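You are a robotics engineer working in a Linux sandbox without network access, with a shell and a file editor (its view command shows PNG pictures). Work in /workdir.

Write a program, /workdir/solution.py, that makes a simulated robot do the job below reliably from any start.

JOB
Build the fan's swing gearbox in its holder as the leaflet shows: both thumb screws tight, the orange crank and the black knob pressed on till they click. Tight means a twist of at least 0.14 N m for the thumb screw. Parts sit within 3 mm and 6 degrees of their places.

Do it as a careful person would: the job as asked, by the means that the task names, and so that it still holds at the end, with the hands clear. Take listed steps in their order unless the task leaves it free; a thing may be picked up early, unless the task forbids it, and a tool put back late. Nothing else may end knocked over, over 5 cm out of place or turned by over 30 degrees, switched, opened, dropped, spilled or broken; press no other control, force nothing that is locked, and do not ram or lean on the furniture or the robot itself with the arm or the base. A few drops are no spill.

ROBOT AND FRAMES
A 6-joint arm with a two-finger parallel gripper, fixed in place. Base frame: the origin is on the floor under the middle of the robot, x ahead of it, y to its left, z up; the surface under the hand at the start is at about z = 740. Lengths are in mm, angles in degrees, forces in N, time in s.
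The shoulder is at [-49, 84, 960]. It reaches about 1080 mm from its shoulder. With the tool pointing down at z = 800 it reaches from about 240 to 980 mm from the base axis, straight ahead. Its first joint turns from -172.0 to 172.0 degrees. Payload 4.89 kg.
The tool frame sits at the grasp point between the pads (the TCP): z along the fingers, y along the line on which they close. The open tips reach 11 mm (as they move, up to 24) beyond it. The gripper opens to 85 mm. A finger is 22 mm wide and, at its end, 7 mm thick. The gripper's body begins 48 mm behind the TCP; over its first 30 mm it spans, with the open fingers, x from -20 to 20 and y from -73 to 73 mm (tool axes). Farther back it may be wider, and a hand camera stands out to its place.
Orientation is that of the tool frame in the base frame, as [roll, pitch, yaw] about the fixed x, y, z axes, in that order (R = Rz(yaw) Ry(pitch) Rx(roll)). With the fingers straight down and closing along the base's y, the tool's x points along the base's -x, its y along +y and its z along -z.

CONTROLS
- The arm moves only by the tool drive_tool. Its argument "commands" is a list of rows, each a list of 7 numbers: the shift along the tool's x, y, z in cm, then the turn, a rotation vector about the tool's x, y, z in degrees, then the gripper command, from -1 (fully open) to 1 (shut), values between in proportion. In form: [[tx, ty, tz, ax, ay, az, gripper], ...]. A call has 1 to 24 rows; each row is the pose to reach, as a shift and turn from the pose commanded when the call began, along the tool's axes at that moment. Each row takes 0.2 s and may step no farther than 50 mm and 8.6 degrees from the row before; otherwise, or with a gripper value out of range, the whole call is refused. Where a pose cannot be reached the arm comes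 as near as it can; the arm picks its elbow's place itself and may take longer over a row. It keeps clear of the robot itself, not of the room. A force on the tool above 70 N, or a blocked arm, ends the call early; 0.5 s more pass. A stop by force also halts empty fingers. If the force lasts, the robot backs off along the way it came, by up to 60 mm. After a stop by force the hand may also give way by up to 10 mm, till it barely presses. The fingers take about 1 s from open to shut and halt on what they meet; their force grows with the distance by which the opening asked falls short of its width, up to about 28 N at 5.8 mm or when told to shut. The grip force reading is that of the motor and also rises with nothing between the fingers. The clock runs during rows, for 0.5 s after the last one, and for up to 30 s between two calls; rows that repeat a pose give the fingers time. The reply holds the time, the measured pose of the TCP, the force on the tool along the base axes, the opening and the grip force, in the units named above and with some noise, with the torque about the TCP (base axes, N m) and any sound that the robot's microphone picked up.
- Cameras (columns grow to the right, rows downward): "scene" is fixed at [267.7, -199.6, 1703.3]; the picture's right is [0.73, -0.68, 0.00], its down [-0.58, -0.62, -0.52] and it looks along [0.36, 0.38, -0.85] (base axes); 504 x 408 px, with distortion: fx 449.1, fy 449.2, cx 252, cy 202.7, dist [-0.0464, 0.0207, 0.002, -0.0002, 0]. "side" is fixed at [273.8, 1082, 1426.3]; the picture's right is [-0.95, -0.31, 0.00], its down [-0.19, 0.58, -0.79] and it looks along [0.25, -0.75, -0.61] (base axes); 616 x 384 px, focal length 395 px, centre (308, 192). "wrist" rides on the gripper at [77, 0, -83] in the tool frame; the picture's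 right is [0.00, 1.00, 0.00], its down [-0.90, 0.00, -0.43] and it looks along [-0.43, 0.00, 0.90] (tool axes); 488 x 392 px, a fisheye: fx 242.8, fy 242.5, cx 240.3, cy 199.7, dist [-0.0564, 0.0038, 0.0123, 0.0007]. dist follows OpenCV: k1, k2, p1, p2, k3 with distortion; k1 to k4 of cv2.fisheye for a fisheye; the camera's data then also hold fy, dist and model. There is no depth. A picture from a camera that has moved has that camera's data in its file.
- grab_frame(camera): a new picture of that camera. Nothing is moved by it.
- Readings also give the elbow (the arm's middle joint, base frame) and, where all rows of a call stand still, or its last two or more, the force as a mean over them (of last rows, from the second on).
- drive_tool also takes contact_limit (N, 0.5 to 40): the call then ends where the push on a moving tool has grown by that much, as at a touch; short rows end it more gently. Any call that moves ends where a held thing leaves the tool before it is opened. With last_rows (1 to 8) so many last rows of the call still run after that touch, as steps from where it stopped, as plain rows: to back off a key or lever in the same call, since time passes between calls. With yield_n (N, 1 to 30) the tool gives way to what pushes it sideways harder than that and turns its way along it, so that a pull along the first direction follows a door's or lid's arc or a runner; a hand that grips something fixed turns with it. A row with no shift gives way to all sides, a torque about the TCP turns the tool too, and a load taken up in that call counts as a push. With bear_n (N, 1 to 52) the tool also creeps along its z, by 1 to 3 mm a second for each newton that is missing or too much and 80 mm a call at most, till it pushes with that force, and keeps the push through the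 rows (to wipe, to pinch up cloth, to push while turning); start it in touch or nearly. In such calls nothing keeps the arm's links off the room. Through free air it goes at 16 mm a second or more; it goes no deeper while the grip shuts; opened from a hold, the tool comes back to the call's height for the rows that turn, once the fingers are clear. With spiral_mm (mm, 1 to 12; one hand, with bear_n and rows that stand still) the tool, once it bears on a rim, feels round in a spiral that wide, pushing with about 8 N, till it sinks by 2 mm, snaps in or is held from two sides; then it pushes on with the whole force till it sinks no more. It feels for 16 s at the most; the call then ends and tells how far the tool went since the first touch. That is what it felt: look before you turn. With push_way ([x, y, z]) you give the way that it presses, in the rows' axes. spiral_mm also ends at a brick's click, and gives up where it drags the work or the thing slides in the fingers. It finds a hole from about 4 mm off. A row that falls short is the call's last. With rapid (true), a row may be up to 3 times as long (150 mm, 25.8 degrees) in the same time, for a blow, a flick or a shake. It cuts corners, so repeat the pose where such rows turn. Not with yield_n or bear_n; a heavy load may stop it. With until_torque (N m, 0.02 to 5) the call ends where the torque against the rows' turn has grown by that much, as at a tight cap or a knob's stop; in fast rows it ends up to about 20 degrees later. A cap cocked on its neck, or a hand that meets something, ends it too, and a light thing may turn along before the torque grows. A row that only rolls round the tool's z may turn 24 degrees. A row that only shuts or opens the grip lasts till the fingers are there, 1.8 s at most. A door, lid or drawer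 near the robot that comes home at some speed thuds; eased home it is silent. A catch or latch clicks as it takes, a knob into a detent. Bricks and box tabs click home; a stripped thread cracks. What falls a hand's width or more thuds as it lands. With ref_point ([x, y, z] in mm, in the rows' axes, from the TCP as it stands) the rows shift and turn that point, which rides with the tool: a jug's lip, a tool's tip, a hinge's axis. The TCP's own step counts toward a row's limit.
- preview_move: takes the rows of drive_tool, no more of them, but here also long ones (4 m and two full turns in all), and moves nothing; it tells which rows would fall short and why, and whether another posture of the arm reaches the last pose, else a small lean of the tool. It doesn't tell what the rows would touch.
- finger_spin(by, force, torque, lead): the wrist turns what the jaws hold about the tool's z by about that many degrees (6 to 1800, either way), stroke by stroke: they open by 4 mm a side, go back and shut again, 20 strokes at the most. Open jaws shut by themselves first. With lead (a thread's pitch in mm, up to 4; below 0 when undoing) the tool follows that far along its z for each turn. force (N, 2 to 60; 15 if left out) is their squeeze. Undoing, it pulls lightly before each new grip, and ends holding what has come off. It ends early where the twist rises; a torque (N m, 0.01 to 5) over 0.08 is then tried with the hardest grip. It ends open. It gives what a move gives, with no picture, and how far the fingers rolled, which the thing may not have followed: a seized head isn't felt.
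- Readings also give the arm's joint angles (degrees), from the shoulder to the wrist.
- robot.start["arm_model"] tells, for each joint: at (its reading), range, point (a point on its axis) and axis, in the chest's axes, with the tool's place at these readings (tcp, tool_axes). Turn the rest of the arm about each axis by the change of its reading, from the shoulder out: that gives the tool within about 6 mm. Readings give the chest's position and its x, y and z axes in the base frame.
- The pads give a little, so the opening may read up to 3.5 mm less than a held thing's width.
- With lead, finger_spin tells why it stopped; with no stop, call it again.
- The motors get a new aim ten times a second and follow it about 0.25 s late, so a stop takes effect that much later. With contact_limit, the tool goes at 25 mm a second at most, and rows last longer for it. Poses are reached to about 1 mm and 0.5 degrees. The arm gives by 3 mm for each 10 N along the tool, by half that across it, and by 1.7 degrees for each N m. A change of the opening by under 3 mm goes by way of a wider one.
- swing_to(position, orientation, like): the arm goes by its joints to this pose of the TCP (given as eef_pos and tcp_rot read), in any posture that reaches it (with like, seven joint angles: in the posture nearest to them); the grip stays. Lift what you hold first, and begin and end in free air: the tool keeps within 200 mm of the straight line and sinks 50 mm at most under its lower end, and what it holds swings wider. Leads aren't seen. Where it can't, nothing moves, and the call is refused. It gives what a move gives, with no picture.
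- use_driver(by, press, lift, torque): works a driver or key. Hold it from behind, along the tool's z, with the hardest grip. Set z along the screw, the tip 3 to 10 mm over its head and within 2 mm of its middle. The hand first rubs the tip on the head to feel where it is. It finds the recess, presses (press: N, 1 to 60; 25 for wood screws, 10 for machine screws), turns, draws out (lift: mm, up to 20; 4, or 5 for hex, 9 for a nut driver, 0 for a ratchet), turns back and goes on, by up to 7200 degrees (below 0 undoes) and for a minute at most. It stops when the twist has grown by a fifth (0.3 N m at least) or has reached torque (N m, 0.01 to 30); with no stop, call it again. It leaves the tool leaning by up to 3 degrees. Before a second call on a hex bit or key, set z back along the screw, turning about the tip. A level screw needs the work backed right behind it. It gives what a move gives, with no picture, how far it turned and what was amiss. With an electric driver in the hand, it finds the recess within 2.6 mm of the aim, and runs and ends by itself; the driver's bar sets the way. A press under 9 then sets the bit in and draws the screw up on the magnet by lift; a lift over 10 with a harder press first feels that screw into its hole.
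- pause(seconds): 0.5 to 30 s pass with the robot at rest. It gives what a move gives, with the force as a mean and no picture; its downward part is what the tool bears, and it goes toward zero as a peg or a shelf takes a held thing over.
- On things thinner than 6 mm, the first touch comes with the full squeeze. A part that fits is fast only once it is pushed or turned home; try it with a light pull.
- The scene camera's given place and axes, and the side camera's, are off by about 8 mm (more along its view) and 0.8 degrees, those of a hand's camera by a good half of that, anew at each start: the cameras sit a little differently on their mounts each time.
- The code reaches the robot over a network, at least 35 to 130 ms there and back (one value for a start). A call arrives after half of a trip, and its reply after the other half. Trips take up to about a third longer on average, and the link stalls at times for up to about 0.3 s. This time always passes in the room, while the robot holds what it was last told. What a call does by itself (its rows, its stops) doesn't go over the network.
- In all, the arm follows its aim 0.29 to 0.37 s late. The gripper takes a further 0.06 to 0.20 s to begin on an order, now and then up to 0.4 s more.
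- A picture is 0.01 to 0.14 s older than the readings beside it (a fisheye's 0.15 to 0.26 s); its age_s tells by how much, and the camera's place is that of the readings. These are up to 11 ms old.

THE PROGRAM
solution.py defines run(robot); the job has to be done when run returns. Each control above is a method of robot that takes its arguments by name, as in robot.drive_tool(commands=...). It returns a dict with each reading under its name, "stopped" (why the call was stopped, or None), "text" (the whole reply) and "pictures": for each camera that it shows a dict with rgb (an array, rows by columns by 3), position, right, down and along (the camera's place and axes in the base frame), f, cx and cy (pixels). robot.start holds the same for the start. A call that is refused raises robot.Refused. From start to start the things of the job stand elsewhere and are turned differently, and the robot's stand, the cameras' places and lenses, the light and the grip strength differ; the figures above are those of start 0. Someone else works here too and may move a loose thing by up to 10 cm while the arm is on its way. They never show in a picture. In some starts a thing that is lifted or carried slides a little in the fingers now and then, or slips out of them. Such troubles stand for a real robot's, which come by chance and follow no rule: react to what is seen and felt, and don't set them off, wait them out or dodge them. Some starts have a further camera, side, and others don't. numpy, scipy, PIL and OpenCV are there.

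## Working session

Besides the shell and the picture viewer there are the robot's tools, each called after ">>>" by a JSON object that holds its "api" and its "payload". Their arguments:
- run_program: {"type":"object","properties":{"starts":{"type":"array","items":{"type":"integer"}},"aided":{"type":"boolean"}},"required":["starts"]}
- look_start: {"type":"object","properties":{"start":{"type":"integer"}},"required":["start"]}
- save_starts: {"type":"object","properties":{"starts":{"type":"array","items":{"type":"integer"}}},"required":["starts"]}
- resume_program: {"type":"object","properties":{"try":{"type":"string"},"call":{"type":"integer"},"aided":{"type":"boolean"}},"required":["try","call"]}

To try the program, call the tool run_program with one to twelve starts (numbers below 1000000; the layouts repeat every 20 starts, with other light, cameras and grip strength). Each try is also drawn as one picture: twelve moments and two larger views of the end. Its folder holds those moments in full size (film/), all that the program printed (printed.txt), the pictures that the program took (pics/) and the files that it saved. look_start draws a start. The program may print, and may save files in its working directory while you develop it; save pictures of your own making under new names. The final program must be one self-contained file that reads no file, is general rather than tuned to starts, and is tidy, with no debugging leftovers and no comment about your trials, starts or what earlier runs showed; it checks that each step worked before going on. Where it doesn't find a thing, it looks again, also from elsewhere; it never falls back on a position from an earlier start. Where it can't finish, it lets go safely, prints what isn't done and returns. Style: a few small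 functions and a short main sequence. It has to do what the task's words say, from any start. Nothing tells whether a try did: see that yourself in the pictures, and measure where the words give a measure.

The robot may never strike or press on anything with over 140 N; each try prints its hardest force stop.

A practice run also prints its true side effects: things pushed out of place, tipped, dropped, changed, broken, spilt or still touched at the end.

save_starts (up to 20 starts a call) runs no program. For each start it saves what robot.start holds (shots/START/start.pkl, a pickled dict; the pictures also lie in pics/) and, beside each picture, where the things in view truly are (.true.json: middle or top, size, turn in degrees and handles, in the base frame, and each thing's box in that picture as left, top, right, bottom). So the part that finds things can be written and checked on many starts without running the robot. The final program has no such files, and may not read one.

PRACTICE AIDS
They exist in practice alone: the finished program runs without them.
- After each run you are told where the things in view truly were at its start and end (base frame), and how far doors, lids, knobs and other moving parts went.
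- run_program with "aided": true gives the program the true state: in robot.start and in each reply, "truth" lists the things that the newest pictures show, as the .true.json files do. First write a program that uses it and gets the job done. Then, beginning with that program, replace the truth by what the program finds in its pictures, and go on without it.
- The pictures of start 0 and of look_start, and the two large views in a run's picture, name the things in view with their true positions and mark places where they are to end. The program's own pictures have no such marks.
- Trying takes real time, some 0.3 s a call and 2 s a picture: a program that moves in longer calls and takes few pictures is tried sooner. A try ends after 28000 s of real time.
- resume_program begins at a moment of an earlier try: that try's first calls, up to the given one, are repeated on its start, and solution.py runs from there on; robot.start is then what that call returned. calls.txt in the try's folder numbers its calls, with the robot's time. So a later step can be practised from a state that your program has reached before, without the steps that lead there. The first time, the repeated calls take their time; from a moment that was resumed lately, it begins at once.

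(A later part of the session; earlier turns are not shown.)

```bash
cd /workdir && ls && wc -l src/*.py dev_log.py && cat mk.sh && cat src/a_geom.py src/b_parts.py
```

```text
base0.py
c0.npy
c1.npy
c2.npy
cal.pkl
cal0.py
dev_arm.py
dev_collect.py
dev_head.py
dev_log.py
dev_m3.py
dev_m4.py
dev_mech.py
dev_mech2.py
dev_survey.py
dims.py
dims2.py
ld.py
lib.py
mk.sh
mont.py
persp.py
pics
runs
shots
solution.py
src
src_old
start0
t1.py
t10.py
t11.py
t12.py
t13.py
t14.py
t15.py
t16.py
t17.py
t18.py
t2.py
t3.py
t4.py
t5.py
t6.py
t7.py
t8.py
t9.py
tab.py
v
  180 src/a_geom.py
   92 src/b_parts.py
  131 src/c_arm.py
  234 src/d_vision.py
  156 src/e_bench.py
  170 src/f_hand.py
  278 src/g_job.py
   62 dev_log.py
 1303 total
cat /workdir/src/[a-z]_*.py $@ > /workdir/solution.py
"""Build the fan's swing gearbox in its holder, as the leaflet shows.

The hand camera is calibrated on the holder. Every part is then found by its
colour, measured by fitting its shape to the edges in the pictures, checked in
the fingers, seated by feel and checked again in its place.
Lengths are in mm, angles in degrees; a pose is a 4 x 4 matrix.
"""
import functools
import itertools

import cv2
import numpy as np
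from scipy import ndimage
from scipy.spatial.transform import Rotation

UP = np.array([0.0, 0.0, 1.0])


class Trouble(Exception):
    """A step did not work."""


# ---------------------------------------------------------------- poses

def unit(v):
    v = np.asarray(v, float)
    return v / np.maximum(np.linalg.norm(v, axis=-1, keepdims=True), 1e-9)


def pose(at=(0, 0, 0), turn=(0, 0, 0)):
    """Pose from a position and a rotation vector."""
    T = np.eye(4)
    T[:3, :3] = cv2.Rodrigues(np.radians(np.array(turn, float)))[0]
    T[:3, 3] = at
    return T


def yawed(at, yaw):
    return pose(at, (0, 0, yaw))


def shifted(T, by):
    return pose(by) @ T


def inv(T):
    return np.linalg.inv(T)


def apply(T, points):
    return np.asarray(points, float) @ T[:3, :3].T + T[:3, 3]


def turn_of(T):
    return Rotation.from_matrix(T[:3, :3]).as_rotvec(degrees=True)


def bearing(v):
    return float(np.degrees(np.arctan2(v[1], v[0])))


def angle(a, b):
    return float(np.degrees(np.arccos(np.clip(unit(a) @ unit(b), -1, 1))))


def wrap(degrees):
    return (degrees + 180) % 360 - 180


def dist(a, b):
    return float(np.linalg.norm(np.subtract(a, b)))


# ---------------------------------------------------------------- shapes

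class Box:
    def __init__(self, x0, x1, y0, y1, z0, z1):
        self.lo, self.hi = np.array([x0, y0, z0], float), np.array([x1, y1, z1], float)

    def distance(self, P):
        q = np.maximum(self.lo - P, P - self.hi)
        return np.linalg.norm(np.maximum(q, 0), axis=-1) + np.minimum(q.max(-1), 0)

    def span(self, origin, way):
        """Where rays enter and leave."""
        a, b = (self.lo - origin) / way, (self.hi - origin) / way
        return np.minimum(a, b).max(-1), np.maximum(a, b).min(-1)

    def creases(self):
        """Points on the edges, each with the normals of its two faces."""
        for k in range(3):
            i, j = (k + 1) % 3, (k + 2) % 3
            n = int(2.3 * (self.hi[k] - self.lo[k]) ** 0.55)
            for a, b in itertools.product((self.lo, self.hi), repeat=2):
                rows = np.zeros((n, 9))
                rows[:, k] = self.lo[k] + (np.arange(n) + 0.5) / n * (self.hi[k] - self.lo[k])
                rows[:, i], rows[:, j], rows[:, 3 + i], rows[:, 6 + j] = a[i], b[j], 1, 1
                yield rows

    def flanks(self, eye):
        return []


class Rod:
    """A cylinder along z."""

    def __init__(self, r, z0, z1, x=0.0, y=0.0):
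        self.r, self.axis = r, np.array([x, y])
        self.lo, self.hi = np.array([x - r, y - r, z0], float), np.array([x + r, y + r, z1], float)

    def distance(self, P):
        a = np.linalg.norm(P[..., :2] - self.axis, axis=-1) - self.r
        b = np.maximum(self.lo[2] - P[..., 2], P[..., 2] - self.hi[2])
        return np.hypot(np.maximum(a, 0), np.maximum(b, 0)) + np.minimum(np.maximum(a, b), 0)

    def span(self, origin, way):
        o, d = origin[:2] - self.axis, way[:, :2]
        dd = (d * d).sum(1)
        middle = -(d @ o) / dd
        square = middle ** 2 - (o @ o - self.r ** 2) / dd
        half = np.sign(square) * np.sqrt(abs(square))
        a, b = (self.lo[2] - origin[2]) / way[:, 2], (self.hi[2] - origin[2]) / way[:, 2]
        return np.maximum(middle - half, np.minimum(a, b)), np.minimum(middle + half, np.maximum(a, b))

    def creases(self):
        t = np.linspace(0, 2 * np.pi, 4 * int(3.1 * self.r ** 0.6), endpoint=False)
        out = np.c_[np.cos(t), np.sin(t), 0 * t]
        for z in (self.lo[2], self.hi[2]):
            yield np.c_[out * self.r + [*self.axis, z], out, 0 * out + UP]

    def flanks(self, eye):
        """Points on the two side lines as seen from eye, each with its normal."""
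        to_eye = eye[:2] - self.axis
        if np.linalg.norm(to_eye) <= self.r:
            return
        n = int(2.3 * (self.hi[2] - self.lo[2]) ** 0.55)
        z = self.lo[2] + (np.arange(n) + 0.5) / n * (self.hi[2] - self.lo[2])
        for side in (-1, 1):
            t = np.arctan2(to_eye[1], to_eye[0]) + side * np.arccos(self.r / np.linalg.norm(to_eye))
            out = np.tile([np.cos(t), np.sin(t), 0], (n, 1))
            yield np.c_[out[:, :2] * self.r + self.axis, z, out]


class Solid:
    """Boxes and rods joined, with others cut away."""

    def __init__(self, add, cut=()):
        self.add, self.cut = list(add), list(cut)
        self.lo = np.min([p.lo for p in self.add], 0)
        self.hi = np.max([p.hi for p in self.add], 0)
        self.middle = (self.lo + self.hi) / 2
        self.corners = np.array(list(itertools.product(*zip(self.lo, self.hi))))
        self.radius = dist(self.lo, self.hi) / 2
        rows = np.vstack([c for p in self.add + self.cut for c in p.creases()])
        P, a, b = rows[:, :3], rows[:, 3:6], rows[:, 6:]
        filled = sum(self.distance(P + 0.1 * (i * a + j * b)) < 0 for i in (-1, 1) for j in (-1, 1))
        self.points, self.tangents = P[filled % 2 == 1], np.cross(a, b)[filled % 2 == 1]

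    def distance(self, P):
        d = np.min([p.distance(P) for p in self.add], 0)
        return np.max([d] + [-p.distance(P) for p in self.cut], 0)

    def cast(self, origin, way):
        """How far along each ray the solid is met (inf where it is missed)."""
        way = np.where(abs(way) < 1e-9, 1e-9, way)
        holes = [p.span(origin, way) for p in self.cut]
        first = np.full(len(way), np.inf)
        for p in self.add:
            t, leave = p.span(origin, way)
            for a, b in holes + holes:
                t = np.where((a <= t + 1e-9) & (t < b), b, t)
            first = np.where((0 < t) & (t < leave - 1e-9), np.minimum(t, first), first)
        return first

    def outline(self, eye):
        """Edge points and their tangents for a look from eye, hidden ones included."""
        rows = np.vstack([np.zeros((0, 6))] + [f for p in self.add for f in p.flanks(eye)])
        P, out = rows[:, :3], rows[:, 3:]
        P = P[(self.distance(P + 0.1 * out) > 0) & (self.distance(P - 0.1 * out) < 0)]
        return np.vstack([self.points, P]), np.vstack([self.tangents, 0 * P + UP])


# ---------------------------------------------------------------- the parts

class Kind:
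    """A kind of thing. Its frame has z along its axis and the origin under its foot.

    rests: turns from upright in which it can lie on the table
    twins: turns about its middle that leave it the same; a lathed one may also spin
    pinches: where the fingers can hold it
    seats: its places in the case's frame
    entry: the height over its seat at which it first meets what guides it
    """

    def __init__(self, name, colour, solid, rests=(), twins=(), lathed=False, pinches=(), seats=(), entry=0.0):
        self.name, self.colour, self.solid, self.lathed = name, colour, solid, lathed
        self.pinches, self.seats, self.entry = pinches, seats, entry
        self.rests = [pose(turn=turn) for turn in [(0, 0, 0), *rests]]
        self.twins = [pose(solid.middle, turn) @ pose(-solid.middle) for turn in [(0, 0, 0), *twins]]


def pinch(width, heights, spread=0.0, at=(0, 0, 0), turn=(0, 0, 0)):
    """A frame whose y is the closing line, the width there, and the patch that the pads can touch."""
    patch = itertools.product(np.linspace(-spread, spread, 1 + int(spread)), [0], np.arange(*heights, 0.5) + 0.25)
    return pose(at, turn), width, np.array(list(patch))


def ring(name, colour, outer, height, width, seats, entry, rests=((0, 90, 0),)):
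    return Kind(name, colour, Solid([Rod(outer, 0, height)], [Rod(3.2, 0, height)]), rests, [(0, 180, 0)], True,
                [pinch(width, (0, height))], [pose(at) for at in seats], entry)


SPINDLE_X, GEAR_X, WORM_X, LUG_X = -10.0, 16.4, -30.7, 51.3
BOSSES, LUGS = (SPINDLE_X, GEAR_X), (LUG_X, -LUG_X)
HALF_TURN, TOPPLED = [(0, 0, 180)], [(90, 0, 0), (0, 90, 0), (180, 0, 0)]

CASE = Kind("gear case", "grey", Solid(
    [Box(-43, 43, -28, 28, 0, 4), Box(-43, -40.1, -28, 28, 0, 38), Box(40.1, 43, -28, 28, 0, 38),
     Box(-43, 43, -28, -25.1, 0, 38), Box(-43, 43, 25.1, 28, 0, 38), Box(-6, 6, 28, 34, 0, 6)]
    + [Rod(6.85, 22, 38, x) for x in LUGS] + [Rod(8.9, 4, 9.1, x) for x in BOSSES],
    [Box(-36.85, -24.55, -28, 28, 18, 38)] + [Rod(6, 4, 9.1, x) for x in BOSSES] + [Rod(2.9, 25, 38, x) for x in LUGS]),
    rests=[(90, 0, 0), (-100, 0, 0), (180, 0, 0)], seats=[pose()], entry=6,
    pinches=[pinch(56, (7, 38), 12)] + [pinch(18, (22, 38), at=(x, 0, 0), turn=(0, 0, 90)) for x in (-49.1, 49.1)])
BUSH = ring("brass bush", "brass", 5.85, 11.9, 11.7, [(x, 0, 4) for x in BOSSES], 5.1)
SADDLE = Kind("worm saddle", "green", Solid(
    [Box(-8.5, 8.5, -4, 4, 0, 19.6)],
    [Box(-3.45, 3.45, -4, 4, 4.8, 19.6), Box(5.7, 8.5, -1.9, 1.9, 0, 19.6), Box(-8.5, -5.7, -1.9, 1.9, 0, 19.6)]),
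    TOPPLED, HALF_TURN, pinches=[pinch(7.8, (0, 19.6), 8), pinch(17, (0, 19.6), 3.5, turn=(0, 0, 90))],
    seats=[pose((WORM_X, y, 18)) for y in (26.5, -26.5)], entry=20)
SPINDLE = Kind("clutch spindle", "grey", Solid([Rod(3, 1, 61), Rod(2, 0, 1), Rod(7.8, 10.6, 17)]), [(0, 96, 0)],
               lathed=True, pinches=[pinch(6, (20, 60))], seats=[pose((SPINDLE_X, 0, 5.6))], entry=10.4)
GEAR = Kind("large gear", "grey", Solid([Rod(3, 1, 54), Rod(2, 0, 1), Rod(19.5, 11.2, 16)]), [(0, 33, 0), (0, 113, 0)],
            lathed=True, pinches=[pinch(6, (18, 53))], seats=[pose((GEAR_X, 0, 5.6))], entry=10.4)
SLEEVE = ring("gear sleeve", "grey", 5.95, 15, 11.8, [(GEAR_X, 0, 21.6)], 39)
WHEEL = ring("worm wheel", "yellow", 15.4, 7, 29, [(SPINDLE_X, 0, 22.6)], 45, rests=())
WORM = Kind("worm shaft", "grey", Solid([Rod(3, 0, 74), Rod(5, 15, 59)]), [(0, 90, 0)], [(0, 180, 0)], True,
            [pinch(74, (-2.5, 2.5), 2, (0, 0, 37), (90, 0, 0)), pinch(10, (25, 49))],
            [pose((WORM_X, 37, 25.8), (90, 0, 0))], 15)
COLLAR = ring("clutch collar", "red", 8.9, 6.7, 17.6, [(SPINDLE_X, 0, 29.6)], 38)
COVER = Kind("gearbox cover", "blue", Solid(
    [Box(-43.1, 43.1, -28, 28, 0, 3.5), Box(-LUG_X, LUG_X, -4.5, 4.5, 0, 3.5)]
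    + [Rod(6.9, 0, 3.5, x) for x in LUGS] + [Rod(8.9, 3.5, 11.8, x) for x in BOSSES],
    [Rod(3.5, 0, 11.8, x) for x in BOSSES] + [Rod(2.6, 0, 3.5, x) for x in LUGS]),
    [(180, 0, 0)], seats=[pose((0, 0, 38))], entry=29.6,
    pinches=[pinch(56, (0, 3.5), 20), pinch(44, (3.5, 11.8), at=(3.2, 0, 0), turn=(0, 0, 90))]
    + [pinch(17.6, (3.5, 11.8), at=(x, 0, 0), turn=(0, 0, a)) for x in BOSSES for a in (-25, 0, 25)])
SCREW = Kind("thumb screw", "brass", Solid([Rod(1.5, 0, 12.2), Rod(4.7, 12.2, 20.55), Rod(10.6, 20.55, 31)]),
             [(0, 66, 0), (0, 90, 0), (0, 180, 0)], lathed=True, pinches=[pinch(21.5, (20.5, 31))],
             seats=[pose((x, 0, 33.5)) for x in LUGS], entry=8)
KNOB = Kind("pull knob", "black", Solid([Rod(6.25, 0, 10.6), Rod(9.2, 10.6, 20.5)], [Rod(3.1, 0, 9.5)]),
            [(0, 75, 0), (0, 90, 0), (0, 180, 0)], lathed=True, pinches=[pinch(18.5, (10.6, 20.5))],
            seats=[pose((SPINDLE_X, 0, 58.3))], entry=9.3)
CRANK = Kind("swing crank", "orange", Solid([Rod(12.9, 0, 9.6), Rod(2, 9.6, 17, 9)], [Rod(3.2, 0, 9.6)]), [(0, 199, 0)],
             pinches=[pinch(25.3, (0, 9.6), turn=(0, 0, a)) for a in range(0, 180, 45)],
             seats=[pose((GEAR_X, 0, 50.5))], entry=10)
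PIN = Kind("crank pin", "grey", Solid(CRANK.solid.add[1:]))
PARTS = [CASE, BUSH, SADDLE, SPINDLE, GEAR, SLEEVE, WHEEL, WORM, COLLAR, COVER, SCREW, KNOB, CRANK]

LABEL = Kind("label", "grey", Solid([Box(-35.3, 35.3, -52.3, -40.05, 0, 0.15)]))
PLATE = Solid([Box(-74.8, 74.8, -55.75, 55.75, -10, 0)] + LABEL.solid.add)
HOLDER = Kind("holder", "red", Solid(PLATE.add + [
    Box(-36, 36, -35.3, -30, 0, 6), Box(-36, -7.6, 30, 35.3, 0, 6), Box(7.6, 36, 30, 35.3, 0, 6),
    Box(45, 50.4, -22, 22, 0, 6), Box(-50.4, -45, -22, 22, 0, 6)]))
RESTS = [
    Kind("rack", "wood", Solid([Box(-99.7, 99.7, -29.5, 29.5, 0, 5), Box(-82, 82, -12, 12, 5, 19.5)],
                               [Rod(4, 5, 19.5, -5)]), twins=HALF_TURN),
    Kind("cover rest", "wood", Solid([Box(-74.5, 74.5, -44.7, 44.7, 0, 5)]
                                     + [Box(x - 4, x + 4, -22, 22, 5, 19) for x in (-32.2, 15.4)])),
    Kind("cradle", "wood", Solid([Box(-23.7, 23.7, -46.8, 46.8, 0, 5)] + [Box(-9, 9, y - 3, y + 3, 5, 17.6) for y in (-29, 29)],
                                 [Box(-3.5, 3.5, -40, 40, 13, 17.6)]), twins=HALF_TURN)]
LEAFLET = Kind("leaflet", "grey", Solid([Box(-215, 215, 0, 130, 0, 312)]))
LEAFLET_LEAN = 28
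```

```bash
cd /workdir && cat src/c_arm.py src/d_vision.py
```

```text
# ---------------------------------------------------------------- the arm

def tip_depth(gap):
    """How far the finger tips reach beyond the TCP at an opening."""
    return float(np.interp(gap, [0, 13, 25, 42, 59, 72, 85], [23.8, 23.9, 23.4, 21.8, 18.9, 15.5, 10.8]))


def hand_down(at, heading, lean=0.0):
    """Tool pose with the fingers down and the camera looking toward heading."""
    return yawed(at, heading) @ pose(turn=(0, 180 - lean, 0))


@functools.lru_cache(None)
def hand_solid(gap):
    """What the camera sees of the hand, in the tool frame."""
    tip, g = tip_depth(gap), gap / 2
    half = [(11, g, g + 7, tip - 38, tip), (7.5, g + 7, g + 13, tip - 45, tip - 6),
            (14, g + 2, g + 34, tip - 60, tip - 40), (19.5, g / 2, g + 16, tip - 75, tip - 42)]
    return Solid([Box(-x, x, *sorted((side * a, side * b)), z0, z1) for x, a, b, z0, z1 in half for side in (-1, 1)]
                 + [Box(-20, 20, -75, 75, -120, -48)])


@functools.lru_cache(None)
def hand_balls(gap):
    """Balls (x, y, z, radius) that fill the hand, in the tool frame."""
    tip, g = tip_depth(gap), gap / 2
    half = [(x, g + y, tip - 1, 1) for x in (-10, -5, 0, 5, 10) for y in (1, 5.5)]
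    half += [(x, g + 3.5, tip - z, 3.5) for x in (-8, 0, 8) for z in (6, 12, 19, 26, 33)]
    half += [(x, g + 9, tip - z, 4) for x in (-4, 4) for z in (9, 18, 27, 36)]
    half += [(x, g + y, tip - z, 7) for x in (-9, 9) for y, z in ((8, 46), (18, 52), (27, 52))]
    half += [(x, g / 2 + 14, tip - 66, 8) for x in (-12, 12)]
    half += [(0, g / 2 + 40, tip - 70, 15), (0, 25, -72, 21), (0, 54, -72, 21)]
    body = [(0, 0, z, 44) for z in (-112, -145, -180)] + [(-48, 0, -135, 30)]
    camera = [(82, 0, -93, 21), (60, 0, -118, 12)]
    return np.array(half + [(x, -y, z, r) for x, y, z, r in half] + body + camera, float)


class Arm:
    """Moves the tool and keeps track of the pose that it was last told."""

    def __init__(self, robot):
        self.robot, self.reading = robot, robot.start
        self.aim, self.opening, self.heard = self.tool, 85.0, ""
        model = robot.start["arm_model"]
        base, shoulder, _, elbow, wrist, bend, roll = np.array(model["point"])
        across, along = np.array(model["axis"][1]), np.array(model["axis"][6])
        roll = roll + (bend - roll) @ along * along
        self.base = base + robot.start["chest position"]
        self.offset, self.wrist_offset = (roll - base) @ across, (wrist - base) @ across
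        self.hand_length, self.wrist_length = dist(roll, model["tcp"]), dist(roll, bend)
        self.length = sum(np.linalg.norm(np.cross(v, across)) for v in (elbow - shoulder, wrist - elbow))

    @property
    def tool(self):
        turn = Rotation.from_euler("xyz", self.reading["tcp_rot"], degrees=True)
        return pose(self.reading["eef_pos"], turn.as_rotvec(degrees=True))

    @property
    def gap(self):
        return self.reading["finger_gap"]

    def postures(self, poses):
        """For each tool pose: the reach to spare, the last joint's angle, and balls that fill the wrist."""
        x, y, z, tcp = np.asarray(poses)[:, :3].transpose(2, 0, 1)
        roll = tcp - self.hand_length * z - self.base
        radius = np.hypot(roll[:, 0], roll[:, 1])
        first = np.arctan2(roll[:, 1], roll[:, 0]) - np.arcsin(np.minimum(self.offset / radius, 1))
        across = np.c_[-np.sin(first), np.cos(first), 0 * first]
        out = unit(np.cross(z, across))
        bend = roll - self.wrist_length * out
        stretch = bend - self.offset * across
        spin = np.degrees(np.arctan2((y * out).sum(1), -(x * out).sum(1)))
        spare = np.min([self.length - 8 - np.linalg.norm(stretch, axis=1), radius - self.offset - 100,
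                        2 * (169 - abs(spin)), 300 * (0.9 - abs((z * across).sum(1)))], 0)
        wrist = stretch + self.wrist_offset * across
        balls = np.stack([roll + 30 * z, roll - 20 * z, bend, wrist, wrist - 90 * unit(stretch)], 1) + self.base
        return spare, spin, np.pad(balls, [(0, 0), (0, 0), (0, 1)], constant_values=58)

    def within_reach(self, T):
        """The pose, drawn in toward the shoulder as far as needed."""
        inward = unit((self.base - T[:3, 3]) * [1, 1, 0])
        poses = [shifted(T, inward * way) for way in range(0, 400, 10)]
        return poses[np.argmax(self.postures(poses)[0] > 15)]

    def call(self, name, **arguments):
        self.reading = getattr(self.robot, name)(**arguments)
        self.heard += str(self.reading.get("heard", ""))
        return self.reading["stopped"]

    def drive(self, path, **options):
        """Go through tool poses, one a row. False if the arm was stopped on the way."""
        for first in range(0, len(path), 24):
            start, poses = self.aim, path[first:first + 24]
            rows = [[*map(float, S[:3, 3] / 10), *map(float, turn_of(S)), 1 - self.opening / 42.5] for S in inv(start) @ poses]
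            stopped = self.call("drive_tool", commands=rows, **options)
            self.aim = poses[-1]
            miss = inv(self.aim) @ self.tool
            if "on the row's line" in (stopped or ""):
                way = [T for a, b in zip([start, *poses], poses) for T in self.line(a, b, 0.2, 0.2)]
                self.aim = way[np.linalg.norm((way - self.tool) * [20, 20, 20, 1], axis=(1, 2)).argmin()]
                return False
            if stopped or "bear_n" in options or np.linalg.norm(np.r_[miss[:3, 3], 3 * turn_of(miss)]) > 8:
                self.aim = self.tool
                return False
        share = np.interp(dist(start[:3, 3], self.aim[:3, 3]), [0, 2], [0, 0.25])
        self.aim = self.aim @ pose(share * miss[:3, 3], share * turn_of(miss))
        return True

    def line(self, start, goal, step=40.0, turn=7.5):
        """Poses on a straight way, turning the way round that the last joint allows."""
        def split(T):
            tilt = unit(np.cross(-UP, T[:3, 2])) * angle(-UP, T[:3, 2])
            outward, spin = bearing(T[:3, 3] - self.base), self.postures([T])[1][0]
            heading = wrap(bearing(-(pose(turn=-tilt) @ T)[:3, 0]) - outward)
            return np.r_[T[:3, 3], tilt, outward - spin + wrap(heading + spin)]

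        a, b = split(start), split(goal)
        n = int(max(dist(a[:3], b[:3]) / step, (dist(a[3:6], b[3:6]) + abs(a[6] - b[6])) / turn)) + 1
        return [pose(q[:3], q[3:6]) @ hand_down((0, 0, 0), q[6]) for q in np.linspace(a, b, n + 1)[1:]]

    def move(self, goal, step=40.0, rest=0, **options):
        return self.drive(self.line(self.aim, goal, step) + [goal] * rest, **options)

    def rise(self, height, step=15.0, **options):
        return self.move(shifted(self.aim, height * UP), step, **options)

    def fingers(self, opening):
        self.opening = float(np.clip(opening, 0, 85))
        self.drive([self.aim] * 2)


# ---------------------------------------------------------------- pictures

TABLE_RGB = np.array([86.0, 134.0, 139.0], np.float32)
COLOURS = {  # ranges of hue, saturation and brightness
    "table": [((174, 200), (0.24, 0.7), (40, 999))],
    "grey": [((-99, 399), (-1, 0.2), (50, 999))],
    "black": [((-99, 399), (-1, 0.18), (-99, 130)), ((165, 205), (0, 2), (-99, 55))],
    "red": [((-15, 15), (0.33, 2), (30, 999))],
    "orange": [((17, 33), (0.57, 2), (40, 999))],
    "wood": [((21, 36), (0.33, 0.65), (40, 999))],
    "brass": [((35, 125), (0.24, 2), (20, 999)), ((28, 40), (0.7, 2), (20, 999))],
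    "yellow": [((44, 75), (0.38, 2), (40, 999))],
    "green": [((125, 169), (0.35, 2), (5, 999))],
    "blue": [((205, 240), (0.22, 2), (25, 999))],
}


class Lens:
    """The hand camera: its fisheye and its place on the tool."""

    def __init__(self, picture, tool):
        self.focal, self.centre = np.array([picture["f"], picture["fy"]]), np.array([picture["cx"], picture["cy"]])
        self.bend = np.r_[picture["dist"][::-1], 1]
        self.mount = inv(tool) @ self.told(picture)
        self.told_turn = self.mount[:3, :3].copy()
        rows, columns = np.indices(picture["rgb"].shape[:2])
        self.rays = self.ray(np.dstack([columns, rows]))

    @staticmethod
    def told(picture):
        axes = Rotation.from_matrix(np.array([picture[k] for k in ("right", "down", "along")]).T)
        return pose(picture["position"], axes.as_rotvec(degrees=True))

    def ray(self, uv):
        flat, table = (uv - self.centre) / self.focal, np.linspace(0, 2.2, 200)
        off = np.interp(np.linalg.norm(flat, axis=-1, keepdims=True), table * np.polyval(self.bend, table ** 2), table)
        return np.concatenate([unit(flat) * np.sin(off), np.cos(off)], -1)

    def project(self, P):
        side = np.hypot(P[..., 0], P[..., 1]) + 1e-9
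        off = np.minimum(np.arctan2(side, P[..., 2]), 2.2)
        return P[..., :2] * (off * np.polyval(self.bend, off ** 2) / side)[..., None] * self.focal + self.centre


class View:
    """A picture of the hand camera, with its colours balanced on the table."""

    def __init__(self, lens, picture, tcp, gap):
        self.lens, self.raw, self.gap = lens, picture["rgb"], gap
        self.tool = pose(tcp)
        self.tool[:3, :3] = lens.told(picture)[:3, :3] @ lens.told_turn.T
        some = self.raw[::4, ::4].reshape(-1, 3).astype(np.float32)
        teal = some[(some[:, 1:].min(1) > 1.1 * some[:, 0] + 8) & (some[:, 2] < 1.4 * some[:, 1])]
        self.rgb = self.raw * (TABLE_RGB / np.median(teal if len(teal) > 100 else some + 1, axis=0))

    @property
    def camera(self):
        return self.tool @ self.lens.mount

    @property
    def eye(self):
        return self.camera[:3, 3]

    def project(self, P):
        return self.lens.project(apply(inv(self.camera), P))

    def coloured(self, colour, window=np.s_[:, :]):
        """How well each pixel has the colour, from 0 to 1."""
        hsv = cv2.cvtColor(cv2.GaussianBlur(self.rgb[window], (0, 0), 0.6), cv2.COLOR_RGB2HSV)
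        hsv[..., 0] = (hsv[..., 0] + 60) % 360 - 60
        inside = [np.minimum(hsv - lo, hi - hsv) / [5, 0.08, 20] for lo, hi in map(np.transpose, COLOURS[colour])]
        return np.float32(np.clip(np.max(np.min(inside, 3), 0) + 0.5, 0, 1))

    @functools.lru_cache(200)
    def patches(self, colour):
        """The pixels of a colour that lie over the table."""
        table, over = ndimage.binary_erosion(self.coloured("table") > 0.5, iterations=4), np.zeros(self.rgb.shape[:2])
        if table.any():
            cv2.fillConvexPoly(over, cv2.convexHull(np.int32(np.argwhere(table)[:, ::-1])), 1)
        return ndimage.binary_opening(ndimage.binary_closing(over * self.coloured(colour) > 0.5), np.ones((3, 3)))

    def shows_table(self, points):
        """How well the bare table is seen at each of the points."""
        bare = self.coloured("table") * (self.depth([]) > 5e3)
        return ndimage.map_coordinates(bare, self.project(points).T[::-1], order=1)

    def window(self, points, rim=3):
        uv, size = self.project(points), np.array(self.rgb.shape[1::-1])
        lo = np.clip(uv.min(0).astype(int) - rim, 0, size - 2)
        hi = np.clip(uv.max(0).astype(int) + rim + 1, lo + 2, size)
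        return np.s_[lo[1]:hi[1], lo[0]:hi[0]]

    def depth(self, things, window=np.s_[:, :]):
        """How far each pixel sees till the hand or one of the things is in the way."""
        depth = np.zeros(self.rgb.shape[:2], np.float32)
        depth[window] = np.where(self.lens.rays[window][..., 2] > 0.47, 1e4, 0)
        for solid, T in [(hand_solid(round(self.gap, 1)), self.tool)] + [(t.kind.solid, t.pose) for t in things]:
            part = self.window(apply(T, solid.points))
            open_, camera = depth[part] > 0, inv(T) @ self.camera
            if open_.any():
                hits = solid.cast(camera[:3, 3], self.lens.rays[part][open_] @ camera[:3, :3].T)
                depth[part][open_] = np.minimum(depth[part][open_], hits)
        return depth[window]

    def nearest_edges(self, uv, normals, reach):
        """Along each normal: how many pixels off the likeliest edge lies, and its strength."""
        steps = np.arange(-reach - 1, reach + 1.01, 0.25)
        line = uv[:, None] + steps[:, None] * normals[:, None]
        aside = (normals[:, ::-1] * [1, -1])[:, None]
        profile = sum(cv2.remap(self.rgb, np.float32(line + k * aside), None, cv2.INTER_CUBIC) for k in (-1, 0, 1))
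        slope = np.linalg.norm(ndimage.gaussian_filter1d(profile, 2, axis=1, order=1, mode="nearest"), axis=2) * 4 / 3
        before, here, after = slope[:, :-2], slope[:, 1:-1], slope[:, 2:]
        peaks = (here >= before) & (here > after) & (abs(steps[1:-1]) <= reach)
        merit = peaks * np.sqrt(here) * np.exp(-(steps[1:-1] / reach) ** 2)
        best = np.arange(len(uv)), merit.argmax(1)
        shift = (before - after)[best] / np.minimum((before - 2 * here + after)[best], -1e-6) / 8
        return (steps[1:-1][best[1]] + shift) * peaks[best], here[best] * peaks[best]


class Sight:
    """What a view shows round a place, where other things may hide a part of it."""

    def __init__(self, view, centre, radius, others):
        self.view, self.centre = view, centre
        self.scale = view.lens.focal[0] / dist(centre, view.eye)
        self.window = view.window(centre + radius * unit(list(itertools.product((-1, 0, 1), repeat=3))))
        self.corner = np.array([self.window[1].start, self.window[0].start])
        self.depth = ndimage.minimum_filter(view.depth(others, self.window), 3, mode="constant")
        self.maps = {}

    def index(self, uv):
        u, v = np.moveaxis(np.rint(uv - self.corner).astype(np.int32), -1, 0)
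        return np.clip(v, 0, len(self.depth) - 1), np.clip(u, 0, self.depth.shape[1] - 1)

    def edges(self, solid, T):
        """A solid's edge points that face the camera: in its frame, as pixels, their normals and their distance."""
        eye = apply(inv(T), self.view.eye)
        P, tangents = solid.outline(eye)
        far = np.linalg.norm(P - eye, axis=1)
        shown = solid.cast(eye, unit(P - eye)) > far - 0.7
        uv, ahead = self.view.project(apply(T, [P[shown], (P + 0.1 * tangents)[shown]]))
        return P[shown], uv, unit(ahead - uv)[:, ::-1] * [1, -1], far[shown] - 3

    def evidence(self, colour, grain):
        """Maps from 0 to 1: edges in eight directions, the colour, and its absence."""
        if (colour, grain) not in self.maps:
            blur = max(0.6, grain * self.scale / 2)
            smooth = cv2.GaussianBlur(np.sqrt(self.view.rgb[self.window] + 10), (0, 0), blur)
            down, right = np.gradient(smooth, axis=(0, 1))
            slopes = np.array([np.linalg.norm(right * np.cos(a) + down * np.sin(a), axis=2) for a in np.arange(8) * np.pi / 8])
            slopes = np.maximum(slopes - np.roll(slopes, 4, 0), 0) * np.hypot(blur, 1)
            nearby = ndimage.maximum_filter(slopes.max(0), 2 * int(blur + 1.5) + 1)
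            tint = self.view.coloured(colour, self.window)
            self.maps[colour, grain] = np.float32([*np.minimum(slopes / (0.3 + 0.5 * nearby), 1), tint, 1 - tint])
        return self.maps[colour, grain]

    def likeness(self, kind, T, shifts, grain):
        """How well the picture agrees with the thing at T, for each of the shifts; 1 at best."""
        P, uv, normals, far = self.edges(kind.solid, T)
        layers = np.rint(np.arctan2(normals[:, 1], normals[:, 0]) * 8 / np.pi).astype(int) % 8
        aside = max(1.5, 1.2 * grain * self.scale) * normals[::2]
        beside = np.vstack([uv[::2] + aside, uv[::2] - aside])
        camera = inv(T) @ self.view.camera
        outside = np.isinf(kind.solid.cast(camera[:3, 3], self.view.lens.ray(beside) @ camera[:3, :3].T))
        layers, far = np.r_[layers, 8 + outside], np.r_[far, far[::2], far[::2]]
        group = np.maximum(layers - 7, 0)
        middle = apply(T, kind.solid.middle)
        slide = self.view.project(middle + shifts) - self.view.project(middle)
        where = self.index(np.vstack([uv, beside]) + slide[:, None])
        shown = self.depth[where] > far + (shifts @ unit(middle - self.view.eye))[:, None]
        values = np.where(shown, self.evidence(kind.colour, grain)[(layers, *where)], np.array([0.35, 0.5, 0.8])[group])
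        return (values @ (1 / np.bincount(group)[group]) - 1) / 2


def fit_edges(solid, sights, place, doubt, reaches):
    """Find the x (about 0, give or take doubt) for which the solid at place(x, view) lies on the pictures' edges."""
    x, prior = np.zeros(len(doubt)), np.diag(1 / np.square(doubt))
    for reach in reaches:
        rows = []
        for sight in sights:
            view = sight.view
            P, uv, normals, far = sight.edges(solid, place(x, view))
            moved = [view.project(apply(place(x + e, view), P)) for e in 1e-3 * np.eye(len(x))]
            off, strength = view.nearest_edges(uv, normals, reach)
            rows.append(np.c_[((moved - uv) * normals).sum(2).T * 1e3, off, strength][sight.depth[sight.index(uv)] > far])
        J, (off, strength) = np.vstack(rows)[:, :-2], np.vstack(rows)[:, -2:].T
        step = 0 * x
        for _ in range(6):
            weight = np.clip((strength - 2) / 12, 0, 1) / (1 + ((off - J @ step) / (0.45 * reach)) ** 2) ** 2
            step = np.linalg.solve(J.T @ (J * weight[:, None]) + prior, J.T @ (weight * off) - prior @ x)
        x = x + step
    return x


def calibrate(lens, views, holder):
    """Correct the camera's mount from views of the holder; gives the holder's pose."""
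    def place(x, view):
        return view.camera @ inv(view.camera @ pose(x[:3], x[3:6])) @ holder @ yawed(x[6:9], x[9])

    sights = [Sight(view, holder[:3, 3], 120, []) for view in views]
    x = fit_edges(PLATE, sights, place, [5, 5, 5, 1, 1, 1, 10, 10, 3, 5], (14, 14, 10, 10, 7, 5, 3, 2, 1.5, 1.2, 1))
    lens.mount = lens.mount @ pose(x[:3], x[3:6])
    return holder @ yawed(x[6:9], x[9])


def refine(kind, T, sights, doubt, axes=np.eye(4), pivot=None, reach=2.0):
    """Fit a pose closely; doubt is along and about the given axes. Gives (likeness, pose)."""
    frame = pose(apply(T, kind.solid.middle if pivot is None else pivot), turn_of(axes))

    def place(x, view=None):
        return frame @ pose(x[:3], x[3:]) @ inv(frame) @ T

    reaches = np.geomspace(max(reach * max(s.scale for s in sights), 2), 1.3, 4 + int(reach / 1.5))
    T = place(fit_edges(kind.solid, sights, place, doubt, reaches))
    return float(np.mean([s.likeness(kind, T, np.zeros((1, 3)), 0.8) for s in sights])), T


def grid(*axes):
    return np.stack(np.meshgrid(*axes, indexing="ij"), -1).reshape(-1, len(axes)).astype(float)


def steps(reach, step):
    return np.arange(-int(reach / step), int(reach / step) + 1) * step


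def best_places(kind, sights, poses, shifts, grain):
    """Each pose at the shift that suits it best, the likeliest first."""
    found = []
    for T in poses:
        likeness = np.mean([s.likeness(kind, T, shifts, grain) for s in sights], 0)
        found.append((likeness.max(), shifted(T, shifts[likeness.argmax()])))
    return sorted(found, key=lambda f: -f[0])
```

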